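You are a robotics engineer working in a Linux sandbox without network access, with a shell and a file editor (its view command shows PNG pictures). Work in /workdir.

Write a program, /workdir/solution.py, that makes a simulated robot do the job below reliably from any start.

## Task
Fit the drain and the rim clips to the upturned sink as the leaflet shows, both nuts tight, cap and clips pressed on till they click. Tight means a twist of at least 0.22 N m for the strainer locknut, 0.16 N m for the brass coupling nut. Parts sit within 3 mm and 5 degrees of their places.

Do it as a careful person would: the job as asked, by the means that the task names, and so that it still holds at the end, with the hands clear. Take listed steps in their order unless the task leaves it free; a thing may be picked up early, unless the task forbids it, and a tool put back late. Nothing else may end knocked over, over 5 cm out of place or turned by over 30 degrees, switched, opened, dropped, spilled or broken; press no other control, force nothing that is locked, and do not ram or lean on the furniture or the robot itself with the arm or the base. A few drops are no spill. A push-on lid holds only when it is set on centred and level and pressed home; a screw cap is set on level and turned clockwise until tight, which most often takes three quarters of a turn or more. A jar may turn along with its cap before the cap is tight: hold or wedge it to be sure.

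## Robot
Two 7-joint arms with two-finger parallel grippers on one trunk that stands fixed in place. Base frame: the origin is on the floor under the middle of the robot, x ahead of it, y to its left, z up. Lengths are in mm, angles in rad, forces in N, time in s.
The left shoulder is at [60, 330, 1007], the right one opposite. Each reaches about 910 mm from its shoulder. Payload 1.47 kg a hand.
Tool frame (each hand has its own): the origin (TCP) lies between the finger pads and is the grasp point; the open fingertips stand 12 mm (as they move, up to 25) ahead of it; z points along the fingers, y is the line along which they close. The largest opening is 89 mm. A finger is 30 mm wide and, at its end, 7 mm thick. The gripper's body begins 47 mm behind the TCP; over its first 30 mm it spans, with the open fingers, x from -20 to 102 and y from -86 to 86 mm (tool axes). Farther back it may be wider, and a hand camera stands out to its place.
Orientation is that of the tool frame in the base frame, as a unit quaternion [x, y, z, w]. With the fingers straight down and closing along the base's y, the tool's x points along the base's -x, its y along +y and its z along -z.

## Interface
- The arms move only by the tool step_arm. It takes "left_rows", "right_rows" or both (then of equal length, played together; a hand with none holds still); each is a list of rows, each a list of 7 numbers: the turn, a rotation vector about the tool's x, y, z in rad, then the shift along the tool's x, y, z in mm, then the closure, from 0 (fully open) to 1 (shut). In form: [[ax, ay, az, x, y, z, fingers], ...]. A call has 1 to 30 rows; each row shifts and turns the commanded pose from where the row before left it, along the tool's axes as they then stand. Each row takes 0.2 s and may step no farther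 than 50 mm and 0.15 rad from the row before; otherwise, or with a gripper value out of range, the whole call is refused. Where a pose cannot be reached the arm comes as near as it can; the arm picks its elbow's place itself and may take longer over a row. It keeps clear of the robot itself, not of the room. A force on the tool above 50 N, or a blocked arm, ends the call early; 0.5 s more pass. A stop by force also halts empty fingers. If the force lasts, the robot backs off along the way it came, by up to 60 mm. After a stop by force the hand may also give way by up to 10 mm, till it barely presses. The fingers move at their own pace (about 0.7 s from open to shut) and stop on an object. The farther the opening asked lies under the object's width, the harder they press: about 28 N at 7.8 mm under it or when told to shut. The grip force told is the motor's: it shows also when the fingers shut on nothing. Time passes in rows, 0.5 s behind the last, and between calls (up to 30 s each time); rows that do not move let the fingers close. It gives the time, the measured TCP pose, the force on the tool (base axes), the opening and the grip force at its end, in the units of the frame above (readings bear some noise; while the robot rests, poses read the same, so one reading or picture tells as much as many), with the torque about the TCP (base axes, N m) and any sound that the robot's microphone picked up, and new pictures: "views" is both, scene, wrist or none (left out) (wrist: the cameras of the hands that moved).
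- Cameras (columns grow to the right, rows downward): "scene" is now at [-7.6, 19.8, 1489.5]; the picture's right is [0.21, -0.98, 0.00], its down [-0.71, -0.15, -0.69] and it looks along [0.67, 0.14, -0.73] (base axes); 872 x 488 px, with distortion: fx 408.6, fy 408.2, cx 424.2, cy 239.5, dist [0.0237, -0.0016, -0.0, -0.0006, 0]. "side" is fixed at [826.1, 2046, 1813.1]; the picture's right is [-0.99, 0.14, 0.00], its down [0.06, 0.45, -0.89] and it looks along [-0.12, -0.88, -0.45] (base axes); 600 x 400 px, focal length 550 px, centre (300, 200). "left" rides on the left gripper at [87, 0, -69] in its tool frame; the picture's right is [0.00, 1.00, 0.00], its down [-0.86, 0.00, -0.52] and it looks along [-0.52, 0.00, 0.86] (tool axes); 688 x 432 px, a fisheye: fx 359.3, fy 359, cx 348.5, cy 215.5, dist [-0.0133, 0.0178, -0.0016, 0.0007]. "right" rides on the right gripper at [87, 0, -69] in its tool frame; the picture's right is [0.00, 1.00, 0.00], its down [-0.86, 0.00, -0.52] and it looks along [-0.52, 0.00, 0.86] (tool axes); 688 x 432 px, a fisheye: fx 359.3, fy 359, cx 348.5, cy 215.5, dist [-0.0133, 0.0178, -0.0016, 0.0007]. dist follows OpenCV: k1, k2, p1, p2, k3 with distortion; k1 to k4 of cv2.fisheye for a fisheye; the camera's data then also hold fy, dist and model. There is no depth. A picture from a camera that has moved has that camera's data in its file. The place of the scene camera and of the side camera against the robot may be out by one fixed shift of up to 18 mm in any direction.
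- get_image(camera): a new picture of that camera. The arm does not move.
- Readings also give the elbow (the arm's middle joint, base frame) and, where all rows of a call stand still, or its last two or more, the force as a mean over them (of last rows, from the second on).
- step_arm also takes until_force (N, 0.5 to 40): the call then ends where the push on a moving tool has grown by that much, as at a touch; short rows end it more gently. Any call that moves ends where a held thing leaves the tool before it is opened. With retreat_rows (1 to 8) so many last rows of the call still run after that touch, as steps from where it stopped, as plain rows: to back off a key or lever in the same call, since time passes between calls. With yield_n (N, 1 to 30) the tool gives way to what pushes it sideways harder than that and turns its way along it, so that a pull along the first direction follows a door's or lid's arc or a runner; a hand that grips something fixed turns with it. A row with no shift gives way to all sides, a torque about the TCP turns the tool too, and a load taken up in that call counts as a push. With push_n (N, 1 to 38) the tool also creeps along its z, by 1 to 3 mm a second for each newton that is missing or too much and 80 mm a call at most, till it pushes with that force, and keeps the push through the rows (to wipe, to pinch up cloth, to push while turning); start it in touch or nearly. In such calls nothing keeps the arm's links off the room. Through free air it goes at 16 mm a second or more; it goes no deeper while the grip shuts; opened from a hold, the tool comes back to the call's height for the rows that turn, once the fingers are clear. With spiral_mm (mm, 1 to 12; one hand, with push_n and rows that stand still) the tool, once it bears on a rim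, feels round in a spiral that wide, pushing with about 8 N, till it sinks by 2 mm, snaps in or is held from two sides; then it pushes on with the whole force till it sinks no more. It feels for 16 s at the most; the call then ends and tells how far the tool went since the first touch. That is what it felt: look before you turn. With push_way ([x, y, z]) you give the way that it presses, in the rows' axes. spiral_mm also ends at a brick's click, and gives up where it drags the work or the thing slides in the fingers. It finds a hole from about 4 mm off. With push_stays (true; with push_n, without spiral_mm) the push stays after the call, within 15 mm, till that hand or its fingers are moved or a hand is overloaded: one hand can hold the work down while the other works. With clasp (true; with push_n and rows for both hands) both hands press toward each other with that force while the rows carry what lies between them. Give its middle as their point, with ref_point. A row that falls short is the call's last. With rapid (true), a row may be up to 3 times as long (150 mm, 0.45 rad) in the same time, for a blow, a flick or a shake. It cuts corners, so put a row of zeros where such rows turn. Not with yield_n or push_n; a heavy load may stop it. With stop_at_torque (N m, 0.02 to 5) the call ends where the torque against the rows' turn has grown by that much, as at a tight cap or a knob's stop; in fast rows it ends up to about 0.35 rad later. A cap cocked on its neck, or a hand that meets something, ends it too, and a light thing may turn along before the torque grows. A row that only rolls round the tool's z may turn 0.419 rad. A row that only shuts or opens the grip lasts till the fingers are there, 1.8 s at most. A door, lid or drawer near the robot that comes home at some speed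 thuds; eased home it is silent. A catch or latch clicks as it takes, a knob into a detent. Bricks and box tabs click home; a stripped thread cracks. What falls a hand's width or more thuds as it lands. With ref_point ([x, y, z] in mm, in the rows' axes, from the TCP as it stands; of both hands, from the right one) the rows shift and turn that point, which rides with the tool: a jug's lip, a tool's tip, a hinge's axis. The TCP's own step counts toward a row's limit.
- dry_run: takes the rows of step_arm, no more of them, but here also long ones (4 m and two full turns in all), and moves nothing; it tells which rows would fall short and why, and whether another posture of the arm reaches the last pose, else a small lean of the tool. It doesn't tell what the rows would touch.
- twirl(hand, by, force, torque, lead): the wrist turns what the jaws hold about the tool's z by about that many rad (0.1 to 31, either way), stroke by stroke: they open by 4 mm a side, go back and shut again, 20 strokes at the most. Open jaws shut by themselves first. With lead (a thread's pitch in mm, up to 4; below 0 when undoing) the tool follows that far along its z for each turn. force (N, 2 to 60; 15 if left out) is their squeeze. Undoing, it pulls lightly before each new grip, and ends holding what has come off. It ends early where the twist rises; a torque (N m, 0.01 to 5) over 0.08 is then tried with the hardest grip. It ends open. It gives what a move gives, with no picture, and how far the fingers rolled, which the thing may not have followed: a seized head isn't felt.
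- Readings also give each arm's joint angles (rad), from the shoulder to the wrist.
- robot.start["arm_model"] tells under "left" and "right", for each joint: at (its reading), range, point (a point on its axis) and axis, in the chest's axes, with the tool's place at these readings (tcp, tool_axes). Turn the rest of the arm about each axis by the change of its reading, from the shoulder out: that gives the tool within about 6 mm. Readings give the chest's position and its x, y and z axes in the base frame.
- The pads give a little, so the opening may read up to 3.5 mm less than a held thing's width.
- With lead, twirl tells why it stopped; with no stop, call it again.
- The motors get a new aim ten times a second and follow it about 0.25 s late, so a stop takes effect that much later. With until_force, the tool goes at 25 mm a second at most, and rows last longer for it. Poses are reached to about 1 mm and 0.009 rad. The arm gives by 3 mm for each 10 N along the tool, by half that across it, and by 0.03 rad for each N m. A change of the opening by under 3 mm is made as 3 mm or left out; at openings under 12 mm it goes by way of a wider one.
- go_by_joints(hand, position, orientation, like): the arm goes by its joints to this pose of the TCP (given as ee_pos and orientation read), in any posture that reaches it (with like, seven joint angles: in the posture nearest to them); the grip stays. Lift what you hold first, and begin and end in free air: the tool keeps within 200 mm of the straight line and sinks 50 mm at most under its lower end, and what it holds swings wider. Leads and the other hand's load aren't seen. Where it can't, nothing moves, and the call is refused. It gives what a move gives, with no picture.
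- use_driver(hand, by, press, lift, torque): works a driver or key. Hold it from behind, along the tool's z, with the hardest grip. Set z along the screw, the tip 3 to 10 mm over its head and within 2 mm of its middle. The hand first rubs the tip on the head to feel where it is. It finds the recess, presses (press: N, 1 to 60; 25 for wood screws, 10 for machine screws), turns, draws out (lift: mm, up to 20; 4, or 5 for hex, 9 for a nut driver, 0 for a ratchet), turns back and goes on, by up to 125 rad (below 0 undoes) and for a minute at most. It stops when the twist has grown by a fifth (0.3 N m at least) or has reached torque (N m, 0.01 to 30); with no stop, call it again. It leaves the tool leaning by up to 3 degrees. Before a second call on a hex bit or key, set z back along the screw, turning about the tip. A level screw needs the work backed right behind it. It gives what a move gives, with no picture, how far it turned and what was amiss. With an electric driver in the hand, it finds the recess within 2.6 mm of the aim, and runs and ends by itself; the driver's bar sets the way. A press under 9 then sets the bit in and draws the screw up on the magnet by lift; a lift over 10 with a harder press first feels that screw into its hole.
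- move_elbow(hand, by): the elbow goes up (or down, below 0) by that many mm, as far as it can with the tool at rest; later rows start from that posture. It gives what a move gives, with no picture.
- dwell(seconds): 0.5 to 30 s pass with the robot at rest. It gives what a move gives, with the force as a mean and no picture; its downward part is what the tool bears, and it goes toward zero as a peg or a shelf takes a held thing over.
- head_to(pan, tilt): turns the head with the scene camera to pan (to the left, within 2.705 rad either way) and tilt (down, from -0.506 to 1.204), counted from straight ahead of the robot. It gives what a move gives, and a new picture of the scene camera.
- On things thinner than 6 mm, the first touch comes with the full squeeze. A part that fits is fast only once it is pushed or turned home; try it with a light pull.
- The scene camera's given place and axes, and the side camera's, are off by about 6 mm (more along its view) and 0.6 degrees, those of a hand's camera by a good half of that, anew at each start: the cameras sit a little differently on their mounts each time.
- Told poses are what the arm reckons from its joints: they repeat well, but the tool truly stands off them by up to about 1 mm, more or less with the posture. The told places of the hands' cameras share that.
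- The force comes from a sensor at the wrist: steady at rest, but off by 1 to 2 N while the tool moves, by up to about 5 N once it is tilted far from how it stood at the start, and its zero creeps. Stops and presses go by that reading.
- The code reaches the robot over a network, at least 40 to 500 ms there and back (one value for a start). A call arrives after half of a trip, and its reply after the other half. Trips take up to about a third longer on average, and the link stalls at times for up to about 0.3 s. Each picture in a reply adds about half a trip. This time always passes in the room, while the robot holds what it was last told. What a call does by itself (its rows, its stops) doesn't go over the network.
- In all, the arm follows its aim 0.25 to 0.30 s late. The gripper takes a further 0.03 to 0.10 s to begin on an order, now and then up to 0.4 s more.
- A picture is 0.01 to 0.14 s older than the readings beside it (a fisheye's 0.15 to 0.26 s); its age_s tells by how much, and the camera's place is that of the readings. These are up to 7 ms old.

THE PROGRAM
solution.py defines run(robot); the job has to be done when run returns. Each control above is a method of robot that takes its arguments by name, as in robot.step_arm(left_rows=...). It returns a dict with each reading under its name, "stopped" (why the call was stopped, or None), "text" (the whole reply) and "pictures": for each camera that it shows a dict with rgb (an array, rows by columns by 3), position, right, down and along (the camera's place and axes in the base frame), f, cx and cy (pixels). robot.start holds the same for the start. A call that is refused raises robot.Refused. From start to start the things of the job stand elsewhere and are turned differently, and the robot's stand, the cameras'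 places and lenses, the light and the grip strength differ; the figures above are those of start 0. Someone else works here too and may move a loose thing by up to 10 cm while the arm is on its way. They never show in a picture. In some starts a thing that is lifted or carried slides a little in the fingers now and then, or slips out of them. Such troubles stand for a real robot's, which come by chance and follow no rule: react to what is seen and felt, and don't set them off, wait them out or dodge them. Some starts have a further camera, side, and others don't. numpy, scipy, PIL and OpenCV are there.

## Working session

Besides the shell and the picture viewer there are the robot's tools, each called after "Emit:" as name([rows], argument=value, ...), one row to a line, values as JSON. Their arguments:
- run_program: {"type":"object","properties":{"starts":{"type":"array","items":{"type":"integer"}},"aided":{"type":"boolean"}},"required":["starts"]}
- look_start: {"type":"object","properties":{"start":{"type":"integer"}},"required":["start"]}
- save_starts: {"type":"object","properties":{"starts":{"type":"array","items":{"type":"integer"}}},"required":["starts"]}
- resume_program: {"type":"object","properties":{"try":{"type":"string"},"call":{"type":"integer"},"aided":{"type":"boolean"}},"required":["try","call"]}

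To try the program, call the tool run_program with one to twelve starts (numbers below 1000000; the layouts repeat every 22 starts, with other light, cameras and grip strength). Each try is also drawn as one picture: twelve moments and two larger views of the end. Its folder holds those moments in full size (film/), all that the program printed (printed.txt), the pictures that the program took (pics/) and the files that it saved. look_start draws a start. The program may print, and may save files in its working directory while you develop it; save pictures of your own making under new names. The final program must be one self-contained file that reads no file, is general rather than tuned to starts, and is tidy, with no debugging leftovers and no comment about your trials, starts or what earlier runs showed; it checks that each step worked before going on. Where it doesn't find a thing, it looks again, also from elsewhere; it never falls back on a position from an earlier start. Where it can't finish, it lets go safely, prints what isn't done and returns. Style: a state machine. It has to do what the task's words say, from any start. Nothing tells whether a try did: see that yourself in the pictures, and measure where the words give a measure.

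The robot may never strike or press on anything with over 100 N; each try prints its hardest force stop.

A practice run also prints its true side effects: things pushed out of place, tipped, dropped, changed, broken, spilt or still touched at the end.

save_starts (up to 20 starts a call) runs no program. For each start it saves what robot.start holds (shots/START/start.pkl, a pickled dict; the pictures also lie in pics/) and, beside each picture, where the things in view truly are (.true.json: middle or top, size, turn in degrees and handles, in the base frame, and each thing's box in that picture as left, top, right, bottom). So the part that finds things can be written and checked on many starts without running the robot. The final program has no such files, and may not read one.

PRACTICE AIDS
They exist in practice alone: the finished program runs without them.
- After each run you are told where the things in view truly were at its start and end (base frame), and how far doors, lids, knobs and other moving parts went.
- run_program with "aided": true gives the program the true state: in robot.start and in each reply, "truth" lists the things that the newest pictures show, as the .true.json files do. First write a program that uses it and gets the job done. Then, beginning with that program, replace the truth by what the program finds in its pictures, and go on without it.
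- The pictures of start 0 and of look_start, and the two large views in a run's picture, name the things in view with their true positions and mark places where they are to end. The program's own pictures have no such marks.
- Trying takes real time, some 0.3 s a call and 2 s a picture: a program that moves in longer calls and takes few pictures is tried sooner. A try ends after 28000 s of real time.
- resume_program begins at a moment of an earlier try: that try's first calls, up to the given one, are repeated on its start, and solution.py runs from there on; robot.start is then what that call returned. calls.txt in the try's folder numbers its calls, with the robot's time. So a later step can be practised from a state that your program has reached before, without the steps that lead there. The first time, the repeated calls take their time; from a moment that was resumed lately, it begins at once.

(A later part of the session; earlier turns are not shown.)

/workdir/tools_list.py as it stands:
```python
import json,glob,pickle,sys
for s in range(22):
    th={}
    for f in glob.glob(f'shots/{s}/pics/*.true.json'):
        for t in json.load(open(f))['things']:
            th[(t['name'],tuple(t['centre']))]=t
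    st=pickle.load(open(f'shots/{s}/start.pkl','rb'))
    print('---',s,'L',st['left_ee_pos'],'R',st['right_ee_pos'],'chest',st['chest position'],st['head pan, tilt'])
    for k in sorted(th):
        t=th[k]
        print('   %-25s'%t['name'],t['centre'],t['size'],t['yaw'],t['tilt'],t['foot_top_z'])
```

View /tmp/m0.png

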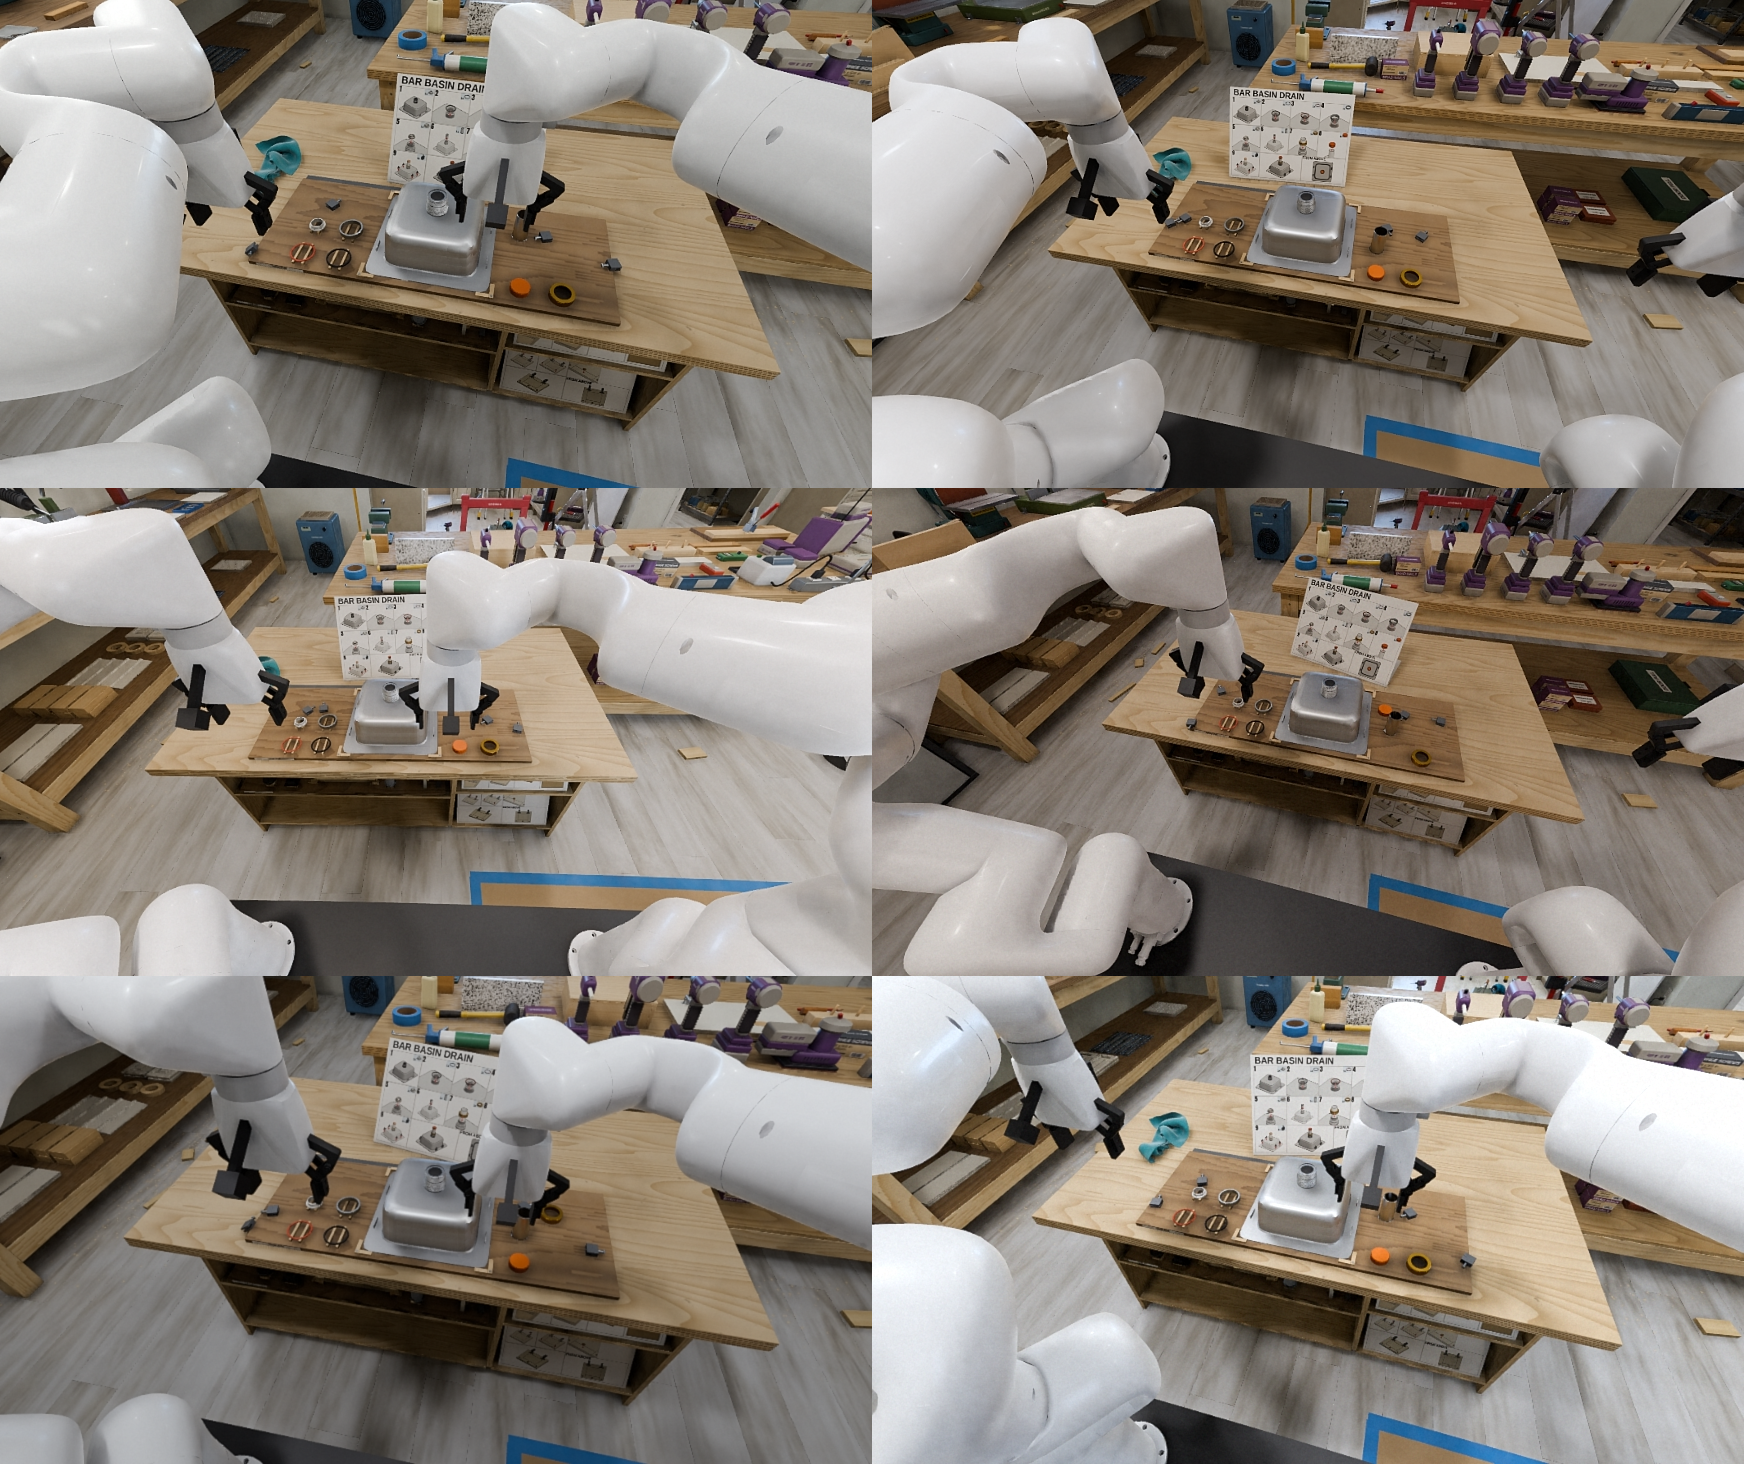

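```bash
cd /workdir; sed -i "s/st\['head pan, tilt'\]/st.get('head pan, tilt')/" tools_list.py; python3 tools_list.py | sed -n '142,400p' | grep -v -e fiber -e flanged -e 'rubber' -e 'locknut' ; python3 tools_list.py | grep -e fiber -e flanged -e 'rubber' -e 'locknut' | sort | uniq -c; python3 -c "
import pickle
for s in range(22):
    st=pickle.load(open(f'shots/{s}/start.pkl','rb'))
    print(s,{c:(p['rgb'].shape[:2],p['f'],p.get('model')) for c,p in st['pictures'].items()}, st['left_finger_gap'], st['left_orientation'], st['right_orientation'])
"
```

```text
--- 11 L [328.5, 212.8, 1151.9] R [483.6, -74.2, 1080.8] chest [0.1, 0.0, 1006.8] [0.155, 0.833]
   brass coupling nut        [590.0, -227.0, 760.0] [55.0, 55.0, 17.0] -90.0 0 [752.0, 769.0]
   chrome tailpiece          [762.0, -195.0, 789.0] [41.0, 41.0, 75.0] -45.0 0 [752.0, 827.0]
   pipe dust cap             [763.0, -114.0, 760.0] [45.0, 45.0, 17.0] 100.0 0 [752.0, 769.0]
   sink kit board            [710.0, 80.0, 750.0] [860.0, 330.0, 20.0] -90.0 0 [740.0, 760.0]
   sink rim clip             [654.0, -318.0, 759.0] [14.0, 28.0, 42.0] -144.0 90 [752.0, 766.0]
   sink rim clip             [678.0, 468.0, 759.0] [14.0, 28.0, 42.0] -22.0 90 [752.0, 766.0]
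   sink rim clip             [685.0, -227.0, 773.0] [14.0, 28.0, 42.0] -90.0 0 [752.0, 794.0]
   sink rim clip             [728.0, 503.0, 759.0] [14.0, 28.0, 42.0] 137.0 90 [752.0, 766.0]
   upturned bar sink         [710.0, 80.0, 824.0] [294.0, 294.0, 145.0] -90.0 0 [752.0, 897.0]
--- 12 L [404.2, 344.3, 1049.2] R [404.2, -534.5, 1078.3] chest [0.0, -0.1, 1006.8] [0.134, 0.735]
   brass coupling nut        [590.0, -227.0, 760.0] [55.0, 55.0, 17.0] -90.0 0 [752.0, 769.0]
   chrome tailpiece          [752.0, -178.0, 789.0] [41.0, 41.0, 75.0] -83.0 0 [752.0, 827.0]
   pipe dust cap             [590.0, -135.0, 760.0] [45.0, 45.0, 17.0] -90.0 0 [752.0, 769.0]
   sink rim clip             [594.0, 497.0, 759.0] [14.0, 28.0, 42.0] 15.0 90 [752.0, 766.0]
   sink rim clip             [636.0, -363.0, 753.0] [14.0, 28.0, 42.0] -90.0 105 [736.0, 770.0]
   sink rim clip             [702.0, -210.0, 759.0] [14.0, 28.0, 42.0] -162.0 90 [752.0, 766.0]
   sink rim clip             [748.0, 314.0, 759.0] [14.0, 28.0, 42.0] -179.0 90 [752.0, 766.0]
--- 13 L [387.9, 254.1, 1054.8] R [380.7, -91.7, 1141.9] chest [0.1, -0.1, 1006.9] None
   brass coupling nut        [590.0, -227.0, 760.0] [55.0, 55.0, 17.0] -90.0 0 [752.0, 769.0]
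   chrome tailpiece          [762.0, -241.0, 789.0] [41.0, 41.0, 75.0] -33.0 0 [752.0, 827.0]
   pipe dust cap             [590.0, -135.0, 760.0] [45.0, 45.0, 17.0] -90.0 0 [752.0, 769.0]
   sink rim clip             [659.0, -313.0, 759.0] [14.0, 28.0, 42.0] -5.0 90 [752.0, 766.0]
   sink rim clip             [751.0, -137.0, 759.0] [14.0, 28.0, 42.0] -47.0 90 [752.0, 766.0]
   sink rim clip             [768.0, 282.0, 759.0] [14.0, 28.0, 42.0] -10.0 90 [752.0, 766.0]
   sink rim clip             [768.0, 356.0, 759.0] [14.0, 28.0, 42.0] 157.0 90 [752.0, 766.0]
   upturned bar sink         [710.0, 80.0, 824.0] [294.0, 294.0, 145.0] -90.0 0 [752.0, 897.0]
--- 14 L [384.7, 257.9, 1110.6] R [385.3, -68.2, 1141.0] chest [0.0, -0.0, 1007.0] [0.182, 0.815]
   brass coupling nut        [768.0, -78.0, 760.0] [55.0, 55.0, 17.0] -62.0 0 [752.0, 769.0]
   chrome tailpiece          [685.0, -85.0, 789.0] [41.0, 41.0, 75.0] -90.0 0 [752.0, 827.0]
   pipe dust cap             [590.0, -85.0, 760.0] [45.0, 45.0, 17.0] -90.0 0 [752.0, 769.0]
   sink rim clip             [707.0, -158.0, 759.0] [14.0, 28.0, 42.0] -123.0 90 [752.0, 766.0]
   sink rim clip             [742.0, -231.0, 759.0] [14.0, 28.0, 42.0] 18.0 90 [752.0, 766.0]
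   sink rim clip             [742.0, 325.0, 759.0] [14.0, 28.0, 42.0] 42.0 90 [752.0, 766.0]
   sink rim clip             [747.0, 508.0, 759.0] [14.0, 28.0, 42.0] 106.0 90 [752.0, 766.0]
--- 15 L [479.0, 415.7, 1059.9] R [386.6, -60.7, 1104.9] chest [-0.0, 0.0, 1007.0] [0.119, 0.791]
   brass coupling nut        [590.0, -177.0, 760.0] [55.0, 55.0, 17.0] -90.0 0 [752.0, 769.0]
   chrome tailpiece          [685.0, -85.0, 789.0] [41.0, 41.0, 75.0] -90.0 0 [752.0, 827.0]
   pipe dust cap             [746.0, -173.0, 760.0] [45.0, 45.0, 17.0] -153.0 0 [752.0, 769.0]
   sink rim clip             [559.0, 540.0, 759.0] [14.0, 28.0, 42.0] -88.0 90 [752.0, 766.0]
   sink rim clip             [628.0, -248.0, 759.0] [14.0, 28.0, 42.0] 114.0 90 [752.0, 766.0]
   sink rim clip             [685.0, -177.0, 773.0] [14.0, 28.0, 42.0] -90.0 0 [752.0, 794.0]
   sink rim clip             [754.0, 336.0, 759.0] [14.0, 28.0, 42.0] -178.0 90 [752.0, 766.0]
   upturned bar sink         [710.0, 130.0, 824.0] [294.0, 294.0, 145.0] -90.0 0 [752.0, 897.0]
--- 16 L [357.8, 293.7, 1142.6] R [462.9, -7.7, 1086.8] chest [0.0, -0.1, 1007.0] [0.065, 0.796]
   brass coupling nut        [590.0, -177.0, 760.0] [55.0, 55.0, 17.0] -90.0 0 [752.0, 769.0]
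   chrome tailpiece          [751.0, -67.0, 789.0] [41.0, 41.0, 75.0] 43.0 0 [752.0, 827.0]
   pipe dust cap             [590.0, -85.0, 760.0] [45.0, 45.0, 17.0] -90.0 0 [752.0, 769.0]
   sink kit board            [710.0, 130.0, 750.0] [860.0, 330.0, 20.0] -90.0 0 [740.0, 760.0]
   sink rim clip             [636.0, -281.0, 759.0] [14.0, 28.0, 42.0] -145.0 90 [752.0, 766.0]
   sink rim clip             [647.0, 495.0, 759.0] [14.0, 28.0, 42.0] -172.0 90 [752.0, 766.0]
   sink rim clip             [729.0, -123.0, 759.0] [14.0, 28.0, 42.0] 77.0 90 [752.0, 766.0]
   sink rim clip             [780.0, 303.0, 759.0] [14.0, 28.0, 42.0] -87.0 90 [752.0, 766.0]
   upturned bar sink         [710.0, 130.0, 824.0] [294.0, 294.0, 145.0] -90.0 0 [752.0, 897.0]
--- 17 L [407.1, 275.2, 1114.9] R [403.2, -536.1, 1087.1] chest [-0.0, 0.1, 1007.0] [0.073, 0.806]
   brass coupling nut        [590.0, -227.0, 760.0] [55.0, 55.0, 17.0] -90.0 0 [752.0, 769.0]
   chrome tailpiece          [733.0, -128.0, 789.0] [41.0, 41.0, 75.0] 98.0 0 [752.0, 827.0]
   pipe dust cap             [782.0, -210.0, 760.0] [45.0, 45.0, 17.0] 117.0 0 [752.0, 769.0]
   sink rim clip             [572.0, 512.0, 759.0] [14.0, 28.0, 42.0] 75.0 90 [752.0, 766.0]
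   sink rim clip             [710.0, -187.0, 759.0] [14.0, 28.0, 42.0] -112.0 90 [752.0, 766.0]
   sink rim clip             [745.0, -307.0, 759.0] [14.0, 28.0, 42.0] 78.0 90 [752.0, 766.0]
   sink rim clip             [745.0, 378.0, 759.0] [14.0, 28.0, 42.0] -165.0 90 [752.0, 766.0]
--- 18 L [485.1, 441.7, 1051.7] R [424.5, -496.4, 1136.1] chest [-0.0, 0.0, 1007.0] [0.192, 0.845]
   brass coupling nut        [590.0, -177.0, 760.0] [55.0, 55.0, 17.0] -90.0 0 [752.0, 769.0]
   chrome tailpiece          [719.0, -65.0, 789.0] [41.0, 41.0, 75.0] -162.0 0 [752.0, 827.0]
   pipe dust cap             [782.0, -60.0, 760.0] [45.0, 45.0, 17.0] -178.0 0 [752.0, 769.0]
   sink rim clip             [534.0, -211.0, 752.0] [14.0, 28.0, 42.0] -173.0 74 [740.0, 765.0]
   sink rim clip             [627.0, 576.0, 752.0] [14.0, 28.0, 42.0] 90.0 109 [735.0, 769.0]
   sink rim clip             [693.0, 554.0, 759.0] [14.0, 28.0, 42.0] 129.0 90 [752.0, 766.0]
   sink rim clip             [731.0, -156.0, 759.0] [14.0, 28.0, 42.0] -41.0 90 [752.0, 766.0]
--- 19 L [297.6, 652.6, 1135.3] R [486.5, -93.3, 1138.0] chest [-0.2, -0.2, 1007.0] [0.131, 0.84]
   brass coupling nut        [590.0, -227.0, 760.0] [55.0, 55.0, 17.0] -90.0 0 [752.0, 769.0]
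   chrome tailpiece          [755.0, -150.0, 789.0] [41.0, 41.0, 75.0] 54.0 0 [752.0, 827.0]
   pipe dust cap             [764.0, -218.0, 760.0] [45.0, 45.0, 17.0] -7.0 0 [752.0, 769.0]
   sink rim clip             [685.0, -227.0, 773.0] [14.0, 28.0, 42.0] -90.0 0 [752.0, 794.0]
   sink rim clip             [695.0, -313.0, 759.0] [14.0, 28.0, 42.0] 21.0 90 [752.0, 766.0]
   sink rim clip             [757.0, 491.0, 759.0] [14.0, 28.0, 42.0] -12.0 90 [752.0, 766.0]
   sink rim clip             [778.0, 308.0, 759.0] [14.0, 28.0, 42.0] 3.0 90 [752.0, 766.0]
   upturned bar sink         [710.0, 80.0, 824.0] [294.0, 294.0, 145.0] -90.0 0 [752.0, 897.0]
--- 20 L [307.0, 242.9, 1152.1] R [463.0, 7.2, 1094.0] chest [-0.0, 0.0, 1006.8] [0.033, 0.819]
   brass coupling nut        [590.0, -177.0, 760.0] [55.0, 55.0, 17.0] -90.0 0 [752.0, 769.0]
   chrome tailpiece          [752.0, -177.0, 789.0] [41.0, 41.0, 75.0] 18.0 0 [752.0, 827.0]
   pipe dust cap             [590.0, -85.0, 760.0] [45.0, 45.0, 17.0] -90.0 0 [752.0, 769.0]
   sink kit board            [710.0, 130.0, 750.0] [860.0, 330.0, 20.0] -90.0 0 [740.0, 760.0]
   sink rim clip             [548.0, -316.0, 752.0] [14.0, 28.0, 42.0] -90.0 109 [735.0, 769.0]
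   sink rim clip             [630.0, 532.0, 759.0] [14.0, 28.0, 42.0] -5.0 90 [752.0, 766.0]
   sink rim clip             [735.0, 558.0, 759.0] [14.0, 28.0, 42.0] 103.0 90 [752.0, 766.0]
   sink rim clip             [752.0, -67.0, 759.0] [14.0, 28.0, 42.0] 127.0 90 [752.0, 766.0]
   upturned bar sink         [710.0, 130.0, 824.0] [294.0, 294.0, 145.0] -90.0 0 [752.0, 897.0]
--- 21 L [417.3, 361.8, 1087.8] R [495.3, -76.7, 1076.3] chest [0.1, 0.1, 1006.9] [0.065, 0.808]
   brass coupling nut        [781.0, -112.0, 760.0] [55.0, 55.0, 17.0] -25.0 0 [752.0, 769.0]
   chrome tailpiece          [685.0, -85.0, 789.0] [41.0, 41.0, 75.0] -90.0 0 [752.0, 827.0]
   pipe dust cap             [590.0, -85.0, 760.0] [45.0, 45.0, 17.0] -90.0 0 [752.0, 769.0]
   sink kit board            [710.0, 130.0, 750.0] [860.0, 330.0, 20.0] -90.0 0 [740.0, 760.0]
   sink rim clip             [552.0, -254.0, 759.0] [14.0, 28.0, 42.0] 149.0 90 [752.0, 766.0]
   sink rim clip             [705.0, -155.0, 759.0] [14.0, 28.0, 42.0] -124.0 90 [752.0, 766.0]
   sink rim clip             [714.0, 490.0, 759.0] [14.0, 28.0, 42.0] -28.0 90 [752.0, 766.0]
   sink rim clip             [730.0, 572.0, 753.0] [14.0, 28.0, 42.0] 90.0 112 [734.0, 771.0]
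   upturned bar sink         [710.0, 130.0, 824.0] [294.0, 294.0, 145.0] -90.0 0 [752.0, 897.0]
      9    fiber friction ring       [590.0, 387.0, 761.0] [60.0, 60.0, 2.0] -90.0 0 [760.0, 762.0]
     12    fiber friction ring       [590.0, 437.0, 761.0] [60.0, 60.0, 2.0] -90.0 0 [760.0, 762.0]
      1    fiber friction ring       [590.0, 487.0, 761.0] [60.0, 60.0, 2.0] -90.0 0 [760.0, 762.0]
      9    flanged tailpiece washer  [685.0, 387.0, 766.0] [41.0, 41.0, 12.0] -90.0 0 [760.0, 772.0]
     12    flanged tailpiece washer  [685.0, 437.0, 766.0] [41.0, 41.0, 12.0] -90.0 0 [760.0, 772.0]
      1    flanged tailpiece washer  [685.0, 487.0, 766.0] [41.0, 41.0, 12.0] -90.0 0 [760.0, 772.0]
      9    rubber drain gasket       [590.0, 295.0, 762.0] [60.0, 60.0, 4.0] -90.0 0 [760.0, 764.0]
     12    rubber drain gasket       [590.0, 345.0, 762.0] [60.0, 60.0, 4.0] -90.0 0 [760.0, 764.0]
      1    rubber drain gasket       [590.0, 395.0, 762.0] [60.0, 60.0, 4.0] -90.0 0 [760.0, 764.0]
      9    strainer locknut          [685.0, 295.0, 766.0] [59.0, 59.0, 13.0] -90.0 0 [760.0, 773.0]
     12    strainer locknut          [685.0, 345.0, 766.0] [59.0, 59.0, 13.0] -90.0 0 [760.0, 773.0]
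      1    strainer locknut          [685.0, 395.0, 766.0] [59.0, 59.0, 13.0] -90.0 0 [760.0, 773.0]
0 {'scene': ((488, 872), 408.6, 'radial'), 'right': ((432, 688), 359.3, 'fisheye'), 'left': ((432, 688), 359.3, 'fisheye'), 'side': ((400, 600), 549.5, None)} 88.8 [0.0, 1.0, 0.001, -0.001] [0.0, 1.0, 0.0, 0.0]
1 {'scene': ((488, 872), 339.9, 'radial'), 'right': ((432, 688), 359.3, 'fisheye'), 'left': ((432, 688), 359.3, 'fisheye'), 'side': ((400, 600), 549.5, None)} 88.7 [0.0, 1.0, 0.0, 0.0] [-0.001, 1.0, -0.001, 0.0]
2 {'scene': ((488, 872), 308.6, 'radial'), 'right': ((432, 688), 359.3, 'fisheye'), 'left': ((432, 688), 359.3, 'fisheye'), 'side': ((400, 600), 549.5, None)} 88.9 [0.0, 1.0, 0.0, 0.0] [0.0, 1.0, 0.0, 0.0]
3 {'scene': ((488, 872), 300.8, 'radial'), 'right': ((432, 688), 359.3, 'fisheye'), 'left': ((432, 688), 359.3, 'fisheye'), 'side': ((400, 600), 549.5, None)} 88.7 [-0.001, 1.0, 0.0, 0.0] [0.001, 1.0, 0.0, 0.0]
4 {'scene': ((488, 872), 411.7, 'radial'), 'right': ((432, 688), 359.3, 'fisheye'), 'left': ((432, 688), 359.3, 'fisheye'), 'side': ((400, 600), 549.5, None)} 88.7 [0.0, 1.0, 0.0, 0.0] [0.0, 1.0, 0.0, 0.001]
5 {'scene': ((488, 872), 370.0, 'radial'), 'right': ((432, 688), 359.3, 'fisheye'), 'left': ((432, 688), 359.3, 'fisheye'), 'side': ((400, 600), 549.5, None)} 88.7 [0.0, 1.0, 0.0, 0.0] [0.001, 1.0, 0.0, -0.001]
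6 {'scene': ((488, 872), 389.0, 'radial'), 'right': ((432, 688), 359.3, 'fisheye'), 'left': ((432, 688), 359.3, 'fisheye'), 'side': ((400, 600), 549.5, None)} 88.9 [0.0, 1.0, 0.0, 0.0] [0.0, 1.0, 0.0, 0.0]
7 {'scene': ((488, 872), 318.5, 'radial'), 'right': ((432, 688), 359.3, 'fisheye'), 'left': ((432, 688), 359.3, 'fisheye'), 'side': ((400, 600), 549.5, None)} 88.8 [0.0, 1.0, 0.001, -0.001] [0.0, 1.0, 0.0, 0.0]
8 {'scene': ((488, 872), 317.4, 'radial'), 'right': ((432, 688), 359.3, 'fisheye'), 'left': ((432, 688), 359.3, 'fisheye'), 'side': ((400, 600), 549.5, None)} 88.8 [0.0, 1.0, 0.0, 0.0] [0.0, 1.0, 0.0, 0.0]
9 {'scene': ((488, 872), 314.6, 'radial'), 'right': ((432, 688), 359.3, 'fisheye'), 'left': ((432, 688), 359.3, 'fisheye')} 88.8 [0.0, 1.0, 0.0, 0.0] [0.001, 1.0, -0.001, 0.001]
10 {'scene': ((488, 872), 372.7, 'radial'), 'right': ((432, 688), 359.3, 'fisheye'), 'left': ((432, 688), 359.3, 'fisheye'), 'side': ((400, 600), 549.5, None)} 88.7 [0.0, 1.0, 0.001, 0.001] [-0.001, 1.0, 0.0, 0.0]
11 {'scene': ((488, 872), 319.3, 'radial'), 'right': ((432, 688), 359.3, 'fisheye'), 'left': ((432, 688), 359.3, 'fisheye'), 'side': ((400, 600), 549.5, None)} 88.9 [0.001, 1.0, 0.0, 0.0] [0.0, 1.0, 0.001, 0.001]
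12 {'scene': ((488, 872), 413.3, 'radial'), 'right': ((432, 688), 359.3, 'fisheye'), 'left': ((432, 688), 359.3, 'fisheye'), 'side': ((400, 600), 549.5, None)} 88.8 [0.0, 1.0, 0.0, 0.0] [0.0, 1.0, 0.0, 0.0]
13 {'scene': ((488, 872), 657.6, 'radial'), 'right': ((432, 688), 359.3, 'fisheye'), 'left': ((432, 688), 359.3, 'fisheye'), 'side': ((400, 600), 549.5, None)} 88.8 [-0.001, 1.0, 0.0, 0.001] [0.001, 1.0, 0.0, 0.001]
14 {'scene': ((488, 872), 304.4, 'radial'), 'right': ((432, 688), 359.3, 'fisheye'), 'left': ((432, 688), 359.3, 'fisheye')} 88.8 [0.0, 1.0, 0.0, 0.0] [-0.001, 1.0, 0.0, 0.001]
15 {'scene': ((488, 872), 324.6, 'radial'), 'right': ((432, 688), 359.3, 'fisheye'), 'left': ((432, 688), 359.3, 'fisheye'), 'side': ((400, 600), 293.3, None)} 88.9 [0.0, 1.0, 0.0, -0.001] [0.0, 1.0, 0.0, 0.0]
16 {'scene': ((488, 872), 377.1, 'radial'), 'right': ((432, 688), 359.3, 'fisheye'), 'left': ((432, 688), 359.3, 'fisheye'), 'side': ((400, 600), 549.5, None)} 88.8 [0.0, 1.0, 0.0, -0.001] [0.0, 1.0, 0.0, 0.0]
17 {'scene': ((488, 872), 405.1, 'radial'), 'right': ((432, 688), 359.3, 'fisheye'), 'left': ((432, 688), 359.3, 'fisheye'), 'side': ((400, 600), 549.5, None)} 88.8 [0.0, 1.0, 0.0, 0.0] [0.0, 1.0, 0.0, 0.0]
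18 {'scene': ((488, 872), 299.4, 'radial'), 'right': ((432, 688), 359.3, 'fisheye'), 'left': ((432, 688), 359.3, 'fisheye')} 88.8 [0.001, 1.0, 0.001, 0.001] [0.0, 1.0, -0.001, 0.001]
19 {'scene': ((488, 872), 307.9, 'radial'), 'right': ((432, 688), 359.3, 'fisheye'), 'left': ((432, 688), 359.3, 'fisheye'), 'side': ((400, 600), 549.5, None)} 88.8 [0.0, 1.0, 0.0, 0.0] [0.0, 1.0, -0.001, 0.0]
20 {'scene': ((488, 872), 334.2, 'radial'), 'right': ((432, 688), 359.3, 'fisheye'), 'left': ((432, 688), 359.3, 'fisheye'), 'side': ((400, 600), 549.5, None)} 88.9 [0.0, 1.0, 0.0, 0.0] [0.001, 1.0, 0.0, 0.0]
21 {'scene': ((488, 872), 335.0, 'radial'), 'right': ((432, 688), 359.3, 'fisheye'), 'left': ((432, 688), 359.3, 'fisheye'), 'side': ((400, 600), 549.5, None)} 88.9 [0.0, 1.0, 0.0, 0.0] [0.0, 1.0, 0.0, 0.0]
```

```bash
mkdir -p /workdir/dev; cd /workdir; cat > dev/base.py <<'E'
import numpy as np, cv2
from scipy.spatial.transform import Rotation as Rot
np.set_printoptions(precision=2, suppress=True, linewidth=200)
DOWN = np.diag([-1.0, 1.0, -1.0])
def rz(a): return Rot.from_rotvec([0,0,a]).as_matrix()
def ry(a): return Rot.from_rotvec([0,a,0]).as_matrix()
def rx(a): return Rot.from_rotvec([a,0,0]).as_matrix()
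class Arm:
    def __init__(s, robot, hand):
        s.r=robot; s.h=hand; s.grip=0.0; s.read(robot.start)
    def read(s, rep):
        h=s.h; s.rep=rep
        s.p=np.array(rep[h+'_ee_pos'],float); s.R=Rot.from_quat(rep[h+'_orientation']).as_matrix()
        s.f=np.array(rep[h+'_contact_force']); s.t=np.array(rep[h+'_wrist_torque']); s.gap=rep[h+'_finger_gap']; s.ff=rep[h+'_finger_force']
        s.q=np.array(rep[h+'_joint angles'])
        return rep
    def rows(s,p,R,step=45,turn=0.14,grip=None):
        g=s.grip if grip is None else grip
        rv=Rot.from_matrix(s.R.T@R).as_rotvec(); d=np.asarray(p,float)-s.p
        n=int(max(1,np.ceil(np.linalg.norm(d)/step),np.ceil(np.linalg.norm(rv)/turn)))
        out=[]
        for i in range(n):
            Ri=s.R@Rot.from_rotvec(rv*i/n).as_matrix()
            out.append([*map(float,rv/n),*map(float,Ri.T@d/n),float(g)])
        return out
    def go(s,p,R=None,step=45,turn=0.14,grip=None,**kw):
        R=s.R if R is None else R
        rows=s.rows(p,R,step,turn,grip)
        if grip is not None: s.grip=grip
        while rows:
            a,rows=rows[:30],rows[30:]
            k=dict(kw)
            if rows: k.pop('views',None)
            rep=s.read(s.r.step_arm(**{s.h+'_rows':a},**k))
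            if rep['stopped']: break
        return rep
    def say(s,tag=''):
        print(tag,s.h,'p',s.p,'f',s.f,'t',s.t,'gap',s.gap,'ff',s.ff,'q',s.q,'stop',s.rep['stopped'],'T',s.rep['time_s'])
    def pic(s):
        return s.r.get_image(camera=s.h)['pictures'][s.h]
CAMP=np.array([87,0,-69.]); CAMA=np.array([-0.516,0,0.857])
def look_pose(target,R,dist):
    cam=np.asarray(target,float)-R@CAMA*dist
    return cam-R@CAMP
E
cat > dev/e1.py <<'E'
import pickle
def run(robot):
    L=Arm(robot,'left'); Rr=Arm(robot,'right')
    pics=[]
    def snap(a,tag):
        p=a.pic(); pics.append((tag,p,a.p.copy(),a.R.copy())); a.say(tag)
    Rr.go([450,-300,1080],DOWN)
    R=ry(-0.65)@DOWN
    L.go([600,130,1100],R); print(L.rep['text']); snap(L,'leaf')
    L.go([760,130,1000],R); snap(L,'leaf')
    L.go([800,200,1020],R); snap(L,'leaf')
    L.go([800,60,1020],R); snap(L,'leaf')
    L.go([700,130,1000],DOWN); snap(L,'sink')
    L.go([750,130,930],DOWN); snap(L,'sink')
    L.go([640,390,950],DOWN); 
    L.go([620,390,830],DOWN); snap(L,'rings')
    L.go([570,345,800],DOWN); snap(L,'rings')
    L.go([570,437,800],DOWN); snap(L,'rings')
    L.go([685,345,800],DOWN); snap(L,'rings')
    L.go([685,437,800],DOWN); snap(L,'rings')
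    L.go([779,425,800],DOWN); snap(L,'clip')
    L.go([570,562,800],DOWN); snap(L,'clip')
    L.go([500,450,1000],DOWN)
    Rr.go([600,-130,900],DOWN); snap(Rr,'r')
    Rr.go([590,-177,800],DOWN); snap(Rr,'r')
    Rr.go([590,-85,800],DOWN); snap(Rr,'r')
    Rr.go([590,-85,860],DOWN);
    Rr.go([764,-85,860],DOWN); snap(Rr,'r')
    Rr.go([705,-292,860],DOWN);
    Rr.go([705,-292,790],DOWN); snap(Rr,'r')
    pickle.dump(pics,open('e1.pkl','wb'))
E
cat dev/base.py dev/e1.py > solution.py
```

```text
(no output)
```

Emit:
run_program(starts=[0], aided=true)

```text
start 0: the program ran to its end; ended at 57 s after 41 calls; force stops 0; side effects: none; picture: runs/003_start0/film.png
truly, at the start (base frame, mm): rubber drain gasket middle [590.0, 345.0, 762.0], turned -90.0 degrees; fiber friction ring middle [590.0, 437.0, 761.0], turned -90.0 degrees; flanged tailpiece washer middle [685.0, 437.0, 766.0], turned -90.0 degrees; chrome tailpiece middle [764.0, -78.0, 789.0], turned -62.0 degrees; strainer locknut middle [685.0, 345.0, 766.0], turned -90.0 degrees; brass coupling nut middle [590.0, -177.0, 760.0], turned -90.0 degrees; pipe dust cap middle [590.0, -85.0, 760.0], turned -90.0 degrees; sink rim clip middle [779.0, 425.0, 759.0], turned -31.0 degrees; sink rim clip middle [570.0, 562.0, 759.0], turned 90.0 degrees; sink rim clip middle [705.0, -292.0, 759.0], turned -113.0 degrees; sink rim clip middle [765.0, -134.0, 759.0], turned 110.0 degrees; upturned bar sink middle [710.0, 130.0, 824.0], turned -90.0 degrees; sink kit board middle [710.0, 130.0, 750.0], turned -90.0 degrees
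truly, at the end (base frame, mm): rubber drain gasket middle [590.0, 345.0, 762.0], turned -90.0 degrees; fiber friction ring middle [590.0, 437.0, 761.0], turned -90.0 degrees; flanged tailpiece washer middle [685.0, 437.0, 766.0], turned -90.0 degrees; chrome tailpiece middle [764.0, -78.0, 789.0], turned -62.0 degrees; strainer locknut middle [685.0, 345.0, 766.0], turned -90.0 degrees; brass coupling nut middle [590.0, -177.0, 760.0], turned -90.0 degrees; pipe dust cap middle [590.0, -85.0, 760.0], turned -90.0 degrees; sink rim clip middle [779.0, 425.0, 759.0], turned -31.0 degrees; sink rim clip middle [570.0, 562.0, 759.0], turned 90.0 degrees; sink rim clip middle [705.0, -292.0, 759.0], turned -113.0 degrees; sink rim clip middle [765.0, -134.0, 759.0], turned 110.0 degrees; care kit leaflet middle [754.0, -331.0, 538.0], turned -90.0 degrees; upturned bar sink middle [710.0, 130.0, 824.0], turned -90.0 degrees; sink kit board middle [710.0, 130.0, 750.0], turned -90.0 degrees
q [-1.97 -0.93  1.88  1.49  1.02  0.74  2.92] stop None T 7.2
leaf left p [ 800.8  200.3 1020. ] f [-0.6 -0.9 -0.2] t [ 0.11 -0.09  0.07] gap 88.8 ff 0.0 q [-2.19 -0.94  1.92  1.34  1.05  0.81  2.83] stop None T 9.8
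leaf left p [ 799.8   73.2 1020.4] f [-0.4 -0.8 -0.1] t [ 0.1  -0.04  0.07] gap 88.8 ff 0.0 q [-2.14 -1.38  1.36  1.06  1.56  1.2   3.05] stop None T 13.1
sink left p [ 737.4  105.9 1007.3] f [-0.1 -0.4 -0.3] t [ 0.07 -0.02  0.01] gap 88.8 ff 0.0 q [-2.28 -1.33  1.25  0.91  1.59  1.72  3.06] stop None T 16.1
sink left p [ 737.2  106.3 1004.7] f [-0.2 -0.4 -0.1] t [ 0.06 -0.04  0.01] gap 88.8 ff 0.1 q [-2.29 -1.33  1.25  0.91  1.59  1.72  3.06] stop None T 17.7
rings left p [620.9 391.  830.7] f [-0.1 -0.3 -0.3] t [ 0.04 -0.01  0.  ] gap 88.8 ff 0.0 q [-2.25 -1.56  1.4   1.72  1.54  1.73  2.31] stop None T 22.1
rings left p [569.7 344.5 799.3] f [-0.2 -0.1 -0.3] t [ 0.01 -0.04  0.  ] gap 88.8 ff 0.1 q [-2.02 -1.62  1.44  1.96  1.56  1.71  2.31] stop None T 24.1
rings left p [569.8 437.5 799.8] f [-0.1 -0.2 -0.4] t [ 0.03 -0.03  0.  ] gap 88.8 ff 0.0 q [-2.23 -1.6   1.45  1.92  1.57  1.7   2.13] stop None T 26.1
rings left p [685.8 346.8 799.9] f [-0.4  0.1 -0.2] t [ 0.   -0.07  0.  ] gap 88.8 ff 0.0 q [-2.36 -1.58  1.46  1.42  1.59  1.68  2.51] stop None T 28.3
rings left p [685.3 434.9 798.9] f [-0.1  0.  -0.2] t [ 0.   -0.01  0.  ] gap 88.8 ff 0.0 q [-2.53 -1.57  1.46  1.37  1.6   1.68  2.38] stop None T 31.2
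clip left p [777.1 426.2 800.1] f [ 0.   0.2 -0.4] t [-0.02  0.01 -0.01] gap 88.8 ff 0.0 q [-3.07 -1.52  1.5   0.41  1.61  1.64  2.81] stop None T 33.5
clip left p [572.  562.1 800.9] f [-0.3  0.1  0. ] t [-0.02 -0.05  0.  ] gap 88.8 ff 0.0 q [-2.56 -1.48  1.54  1.74  1.47  1.59  1.99] stop None T 36.4
r right p [ 601.  -131.5  900.5] f [ 0.2  0.  -0.1] t [-0.02  0.04 -0.01] gap 88.8 ff 0.0 q [ 0.35  0.41  0.01  1.69 -0.    1.04 -2.79] stop None T 42.9
r right p [ 589.6 -176.4  799.8] f [0.2 0.2 0.2] t [-0.03  0.03  0.01] gap 88.8 ff 0.1 q [ 0.28  0.48  0.01  1.9  -0.    0.76 -2.85] stop None T 45.8
r right p [590.5 -85.6 799.3] f [0.7 0.  0.1] t [-0.02  0.11  0.01] gap 88.8 ff 0.1 q [ 0.42  0.58  0.01  1.74 -0.01  0.82 -2.7 ] stop None T 47.8
r right p [733.2 -84.5 859.6] f [0.3 0.4 0. ] t [-0.07  0.05  0.  ] gap 88.8 ff 0.0 q [ 0.35  1.28  0.01  0.33 -0.01  1.53 -2.79] stop None T 51.6
r right p [ 704.9 -292.1  789.5] f [ 0.5  0.2 -0.2] t [-0.02  0.06  0.01] gap 88.8 ff 0.0 q [ 0.01  0.8   0.07  1.4  -0.06  0.94 -3.05] stop None T 55.9
```

```bash
cd /workdir; ls runs/003_start0 runs/003_start0/pics | head -80; head -c 3000 runs/003_start0/printed.txt; cat runs/003_start0/calls.txt | head
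```

```text
runs/003_start0:
calls.txt
e1.pkl
film
film.png
pics
printed.txt
solution.py

runs/003_start0/pics:
000_left.json
000_left.png
000_right.json
000_right.png
000_scene.json
000_scene.png
000_side.json
000_side.png
003_left.json
003_left.png
006_left.json
006_left.png
008_left.json
008_left.png
011_left.json
011_left.png
014_left.json
014_left.png
016_left.json
016_left.png
020_left.json
020_left.png
022_left.json
022_left.png
024_left.json
024_left.png
027_left.json
027_left.png
029_left.json
029_left.png
032_left.json
032_left.png
034_left.json
034_left.png
038_right.json
038_right.png
041_right.json
041_right.png
043_right.json
043_right.png
047_right.json
047_right.png
050_right.json
050_right.png
time_s: 4.7
left_ee_pos: [600.1, 130.2, 1100.0]
left_orientation: [-0.002, 0.948, -0.001, 0.317]
left_contact_force: [-0.2, -0.7, 0.4]
left_wrist_torque: [0.1, 0.0, 0.07]
left_finger_gap: 88.8
left_finger_force: 0.0
left_joint angles: [-1.234, -0.796, 1.288, 1.955, 0.862, 0.853, 2.974]
left_elbow: [41.9, 126.1, 1223.0]
right_ee_pos: [449.9, -299.7, 1079.8]
right_orientation: [0.0, 1.0, 0.0, 0.0]
right_contact_force: [0.1, 0.2, 0.0]
right_wrist_torque: [-0.03, 0.02, 0.0]
right_finger_gap: 88.8
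right_finger_force: 0.1
right_joint angles: [0.225, -0.298, -0.124, 2.021, -0.037, 1.417, -3.028]
right_elbow: [26.0, -345.0, 1301.9]
left joints allow a turn about the tool's z of: [6.283, -0.175]
chest position: [-0.2, 0.2, 1007.0]
chest axes: [[1.0, 0.0, 0.0001], [0.0, 1.0, -0.0001], [-0.0001, 0.0001, 1.0]]
head pan, tilt: [0.206, 0.813]
leaf left p [ 600.1  130.2 1100. ] f [-0.2 -0.7  0.4] t [0.1  0.   0.07] gap 88.8 ff 0.0 q [-1.23 -0.8   1.29  1.96  0.86  0.85  2.97] stop None T 4.7
leaf left p [ 759.8  129.  1001.1] f [-0.4 -1.  -0.1] t [ 0.13 -0.06  0.07] gap 88.8 ff 0.0 q [-1.97 -0.93  1.88  1.49  1.02  0.74  2.92] stop None T 7.2
leaf left p [ 800.8  200.3 1020. ] f [-0.6 -0.9 -0.2] t [ 0.11 -0.09  0.07] gap 88.8 ff 0.0 q [-2.19 -0.94  1.92  1.34  1.05  0.81  2.83] stop None T 9.8
leaf left p [ 799.8   73.2 1020.4] f [-0.4 -0.8 -0.1] t [ 0.1  -0.04  0.07] gap 88.8 ff 0.0 q [-2.14 -1.38  1.36  1.06  1.56  1.2   3.05] stop None T 13.1
sink left p [ 737.4  105.9 1007.3] f [-0.1 -0.4 -0.3] t [ 0.07 -0.02  0.01] gap 88.8 ff 0.0 q [-2.28 -1.33  1.25  0.91  1.59  1.72  3.06] stop None T 16.1
sink left p [ 737.2  106.3 1004.7] f [-0.2 -0.4 -0.1] t [ 0.06 -0.04  0.01] gap 88.8 ff 0.1 q [-2.29 -1.33  1.25  0.91  1.59  1.72  3.06] stop None T 17.7
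rings left p [620.9 391.  830.7] f [-0.1 -0.3 -0.3] t [ 0.04 -0.01  0.  ] gap 88.8 ff 0.0 q [-2.25 -1.56  1.4   1.72  1.54  1.73  2.31] stop None T 22.1
rings left p [569.7 344.5 799.3] f [-0.2 -0.1 -0.3] t [ 0.01 -0.04  0.  ] gap 88.8 ff 0.1 q [-2.02 -1.62  1.44  1.96  1.56  1.71  2.31] stop None T 24.1
rings left p [569.8 437.5 799.8] f [-0.1 -0.2 -0.4] t [ 0.03 -0.03  0.  ] gap 88.8 ff 0.0 q [-2.23 -1.6   1.45  1.92  1.57  1.7   2.13] stop None T 26.1
rings left p [685.8 346.8 799.9] f [-0.4  0.1 -0.2] t [ 0.   -0.07  0.  ] gap 88.8 ff 0.0 q [-2.36 -1.58  1.46  1.42  1.59  1.68  2.51] stop None T 28.3
rings left p [685.3 434.9 798.9] f [-0.1  0.  -0.2] t [ 0.   -0.01  0.  ] gap 88.8 ff 0.0 q [-2.53 -1.57  1.46  1.37  1.6   1.68  2.38] stop None T 31.2
clip left p [777.1 426.2 800.1] f [ 0.   0.2 -0.4] t [-0.02  0.01 -0.01] gap 88.8 ff 0.0 q [-3.07 -1.52  1.5   0.41  1.61  1.64  2.81] stop None T 33.5
clip left p [572.  562.1 800.9] f [-0.3  0.1  0. ] t [-0.02 -0.05  0.  ] gap 88.8 ff 0.0 q [-2.56 -1.48  1.54  1.74  1.47  1.59  1.99] stop None T 36.4
r right p [ 601.  -131.5  900.5] f [ 0.2  0.  -0.1] t [-0.02  0.04 -0.01] gap 88.8 ff 0.0 q [ 0.35  0.41  0.01  1.69 -0.    1.04 -2.79] stop None T 42.9
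r right p [ 51 2.2 s step_arm
2 4.7 s step_arm
3 5.0 s get_image
4 7.2 s step_arm
5 7.5 s get_image
6 9.8 s step_arm
7 10.1 s get_image
8 13.1 s step_arm
9 13.4 s get_image
10 16.1 s step_arm
```

View /workdir/runs/003_start0/film.png

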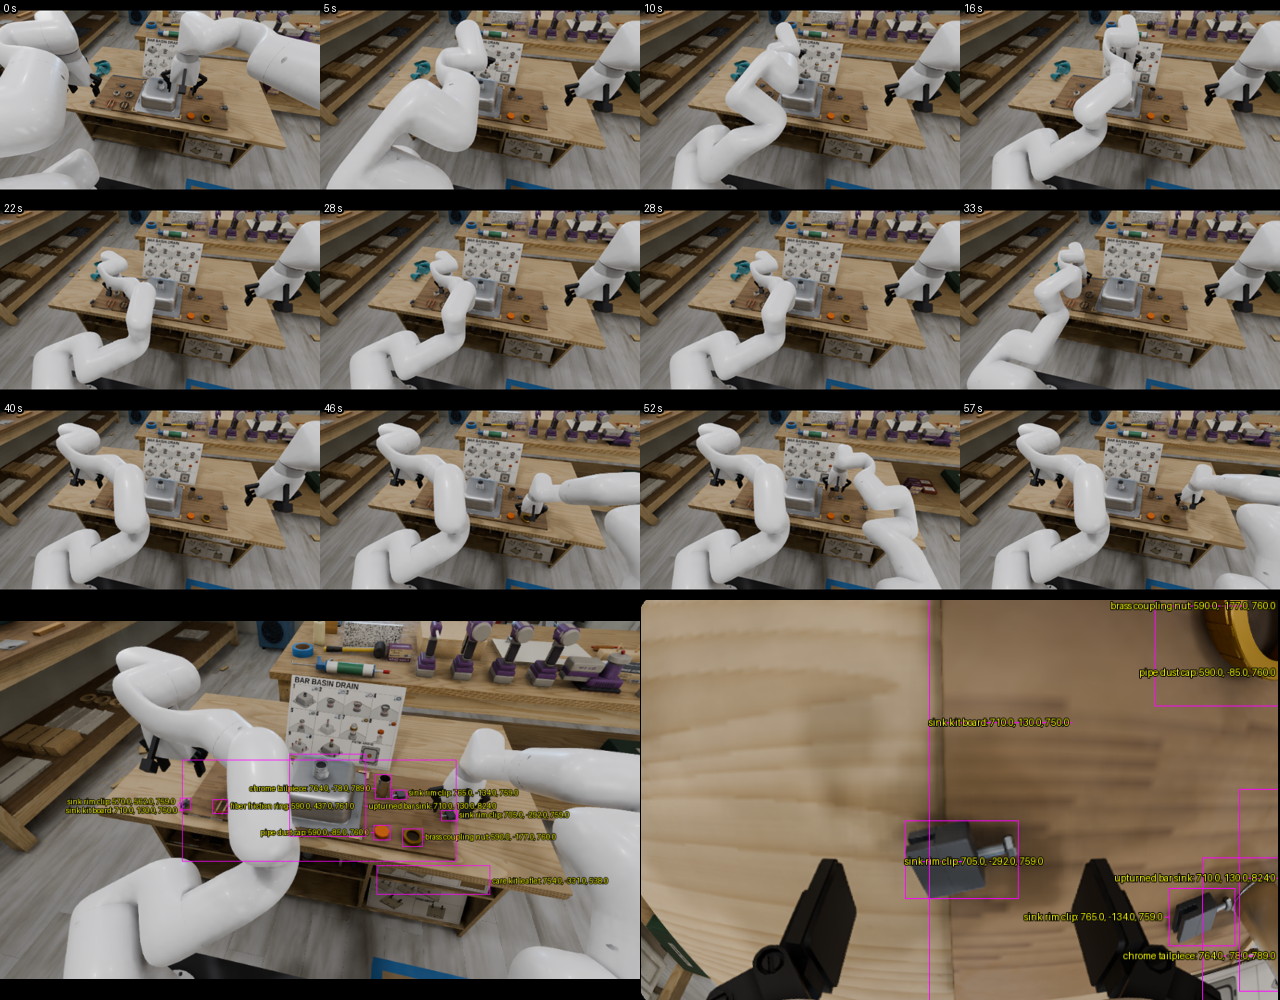

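```bash
cd /workdir; python3 -c "
from PIL import Image
W=Image.new('RGB',(688*3,432*3))
P='runs/003_start0/pics/'
im=Image.open(P+'006_left.png').rotate(180).resize((688*2,432*2),Image.LANCZOS); im.save('/tmp/a.png')
im=Image.open(P+'008_left.png').rotate(180).resize((688*2,432*2),Image.LANCZOS); im.save('/tmp/b.png')
im=Image.open(P+'011_left.png').rotate(180).resize((688*2,432*2),Image.LANCZOS); im.save('/tmp/c.png')
"
```

```text
(no output)
```

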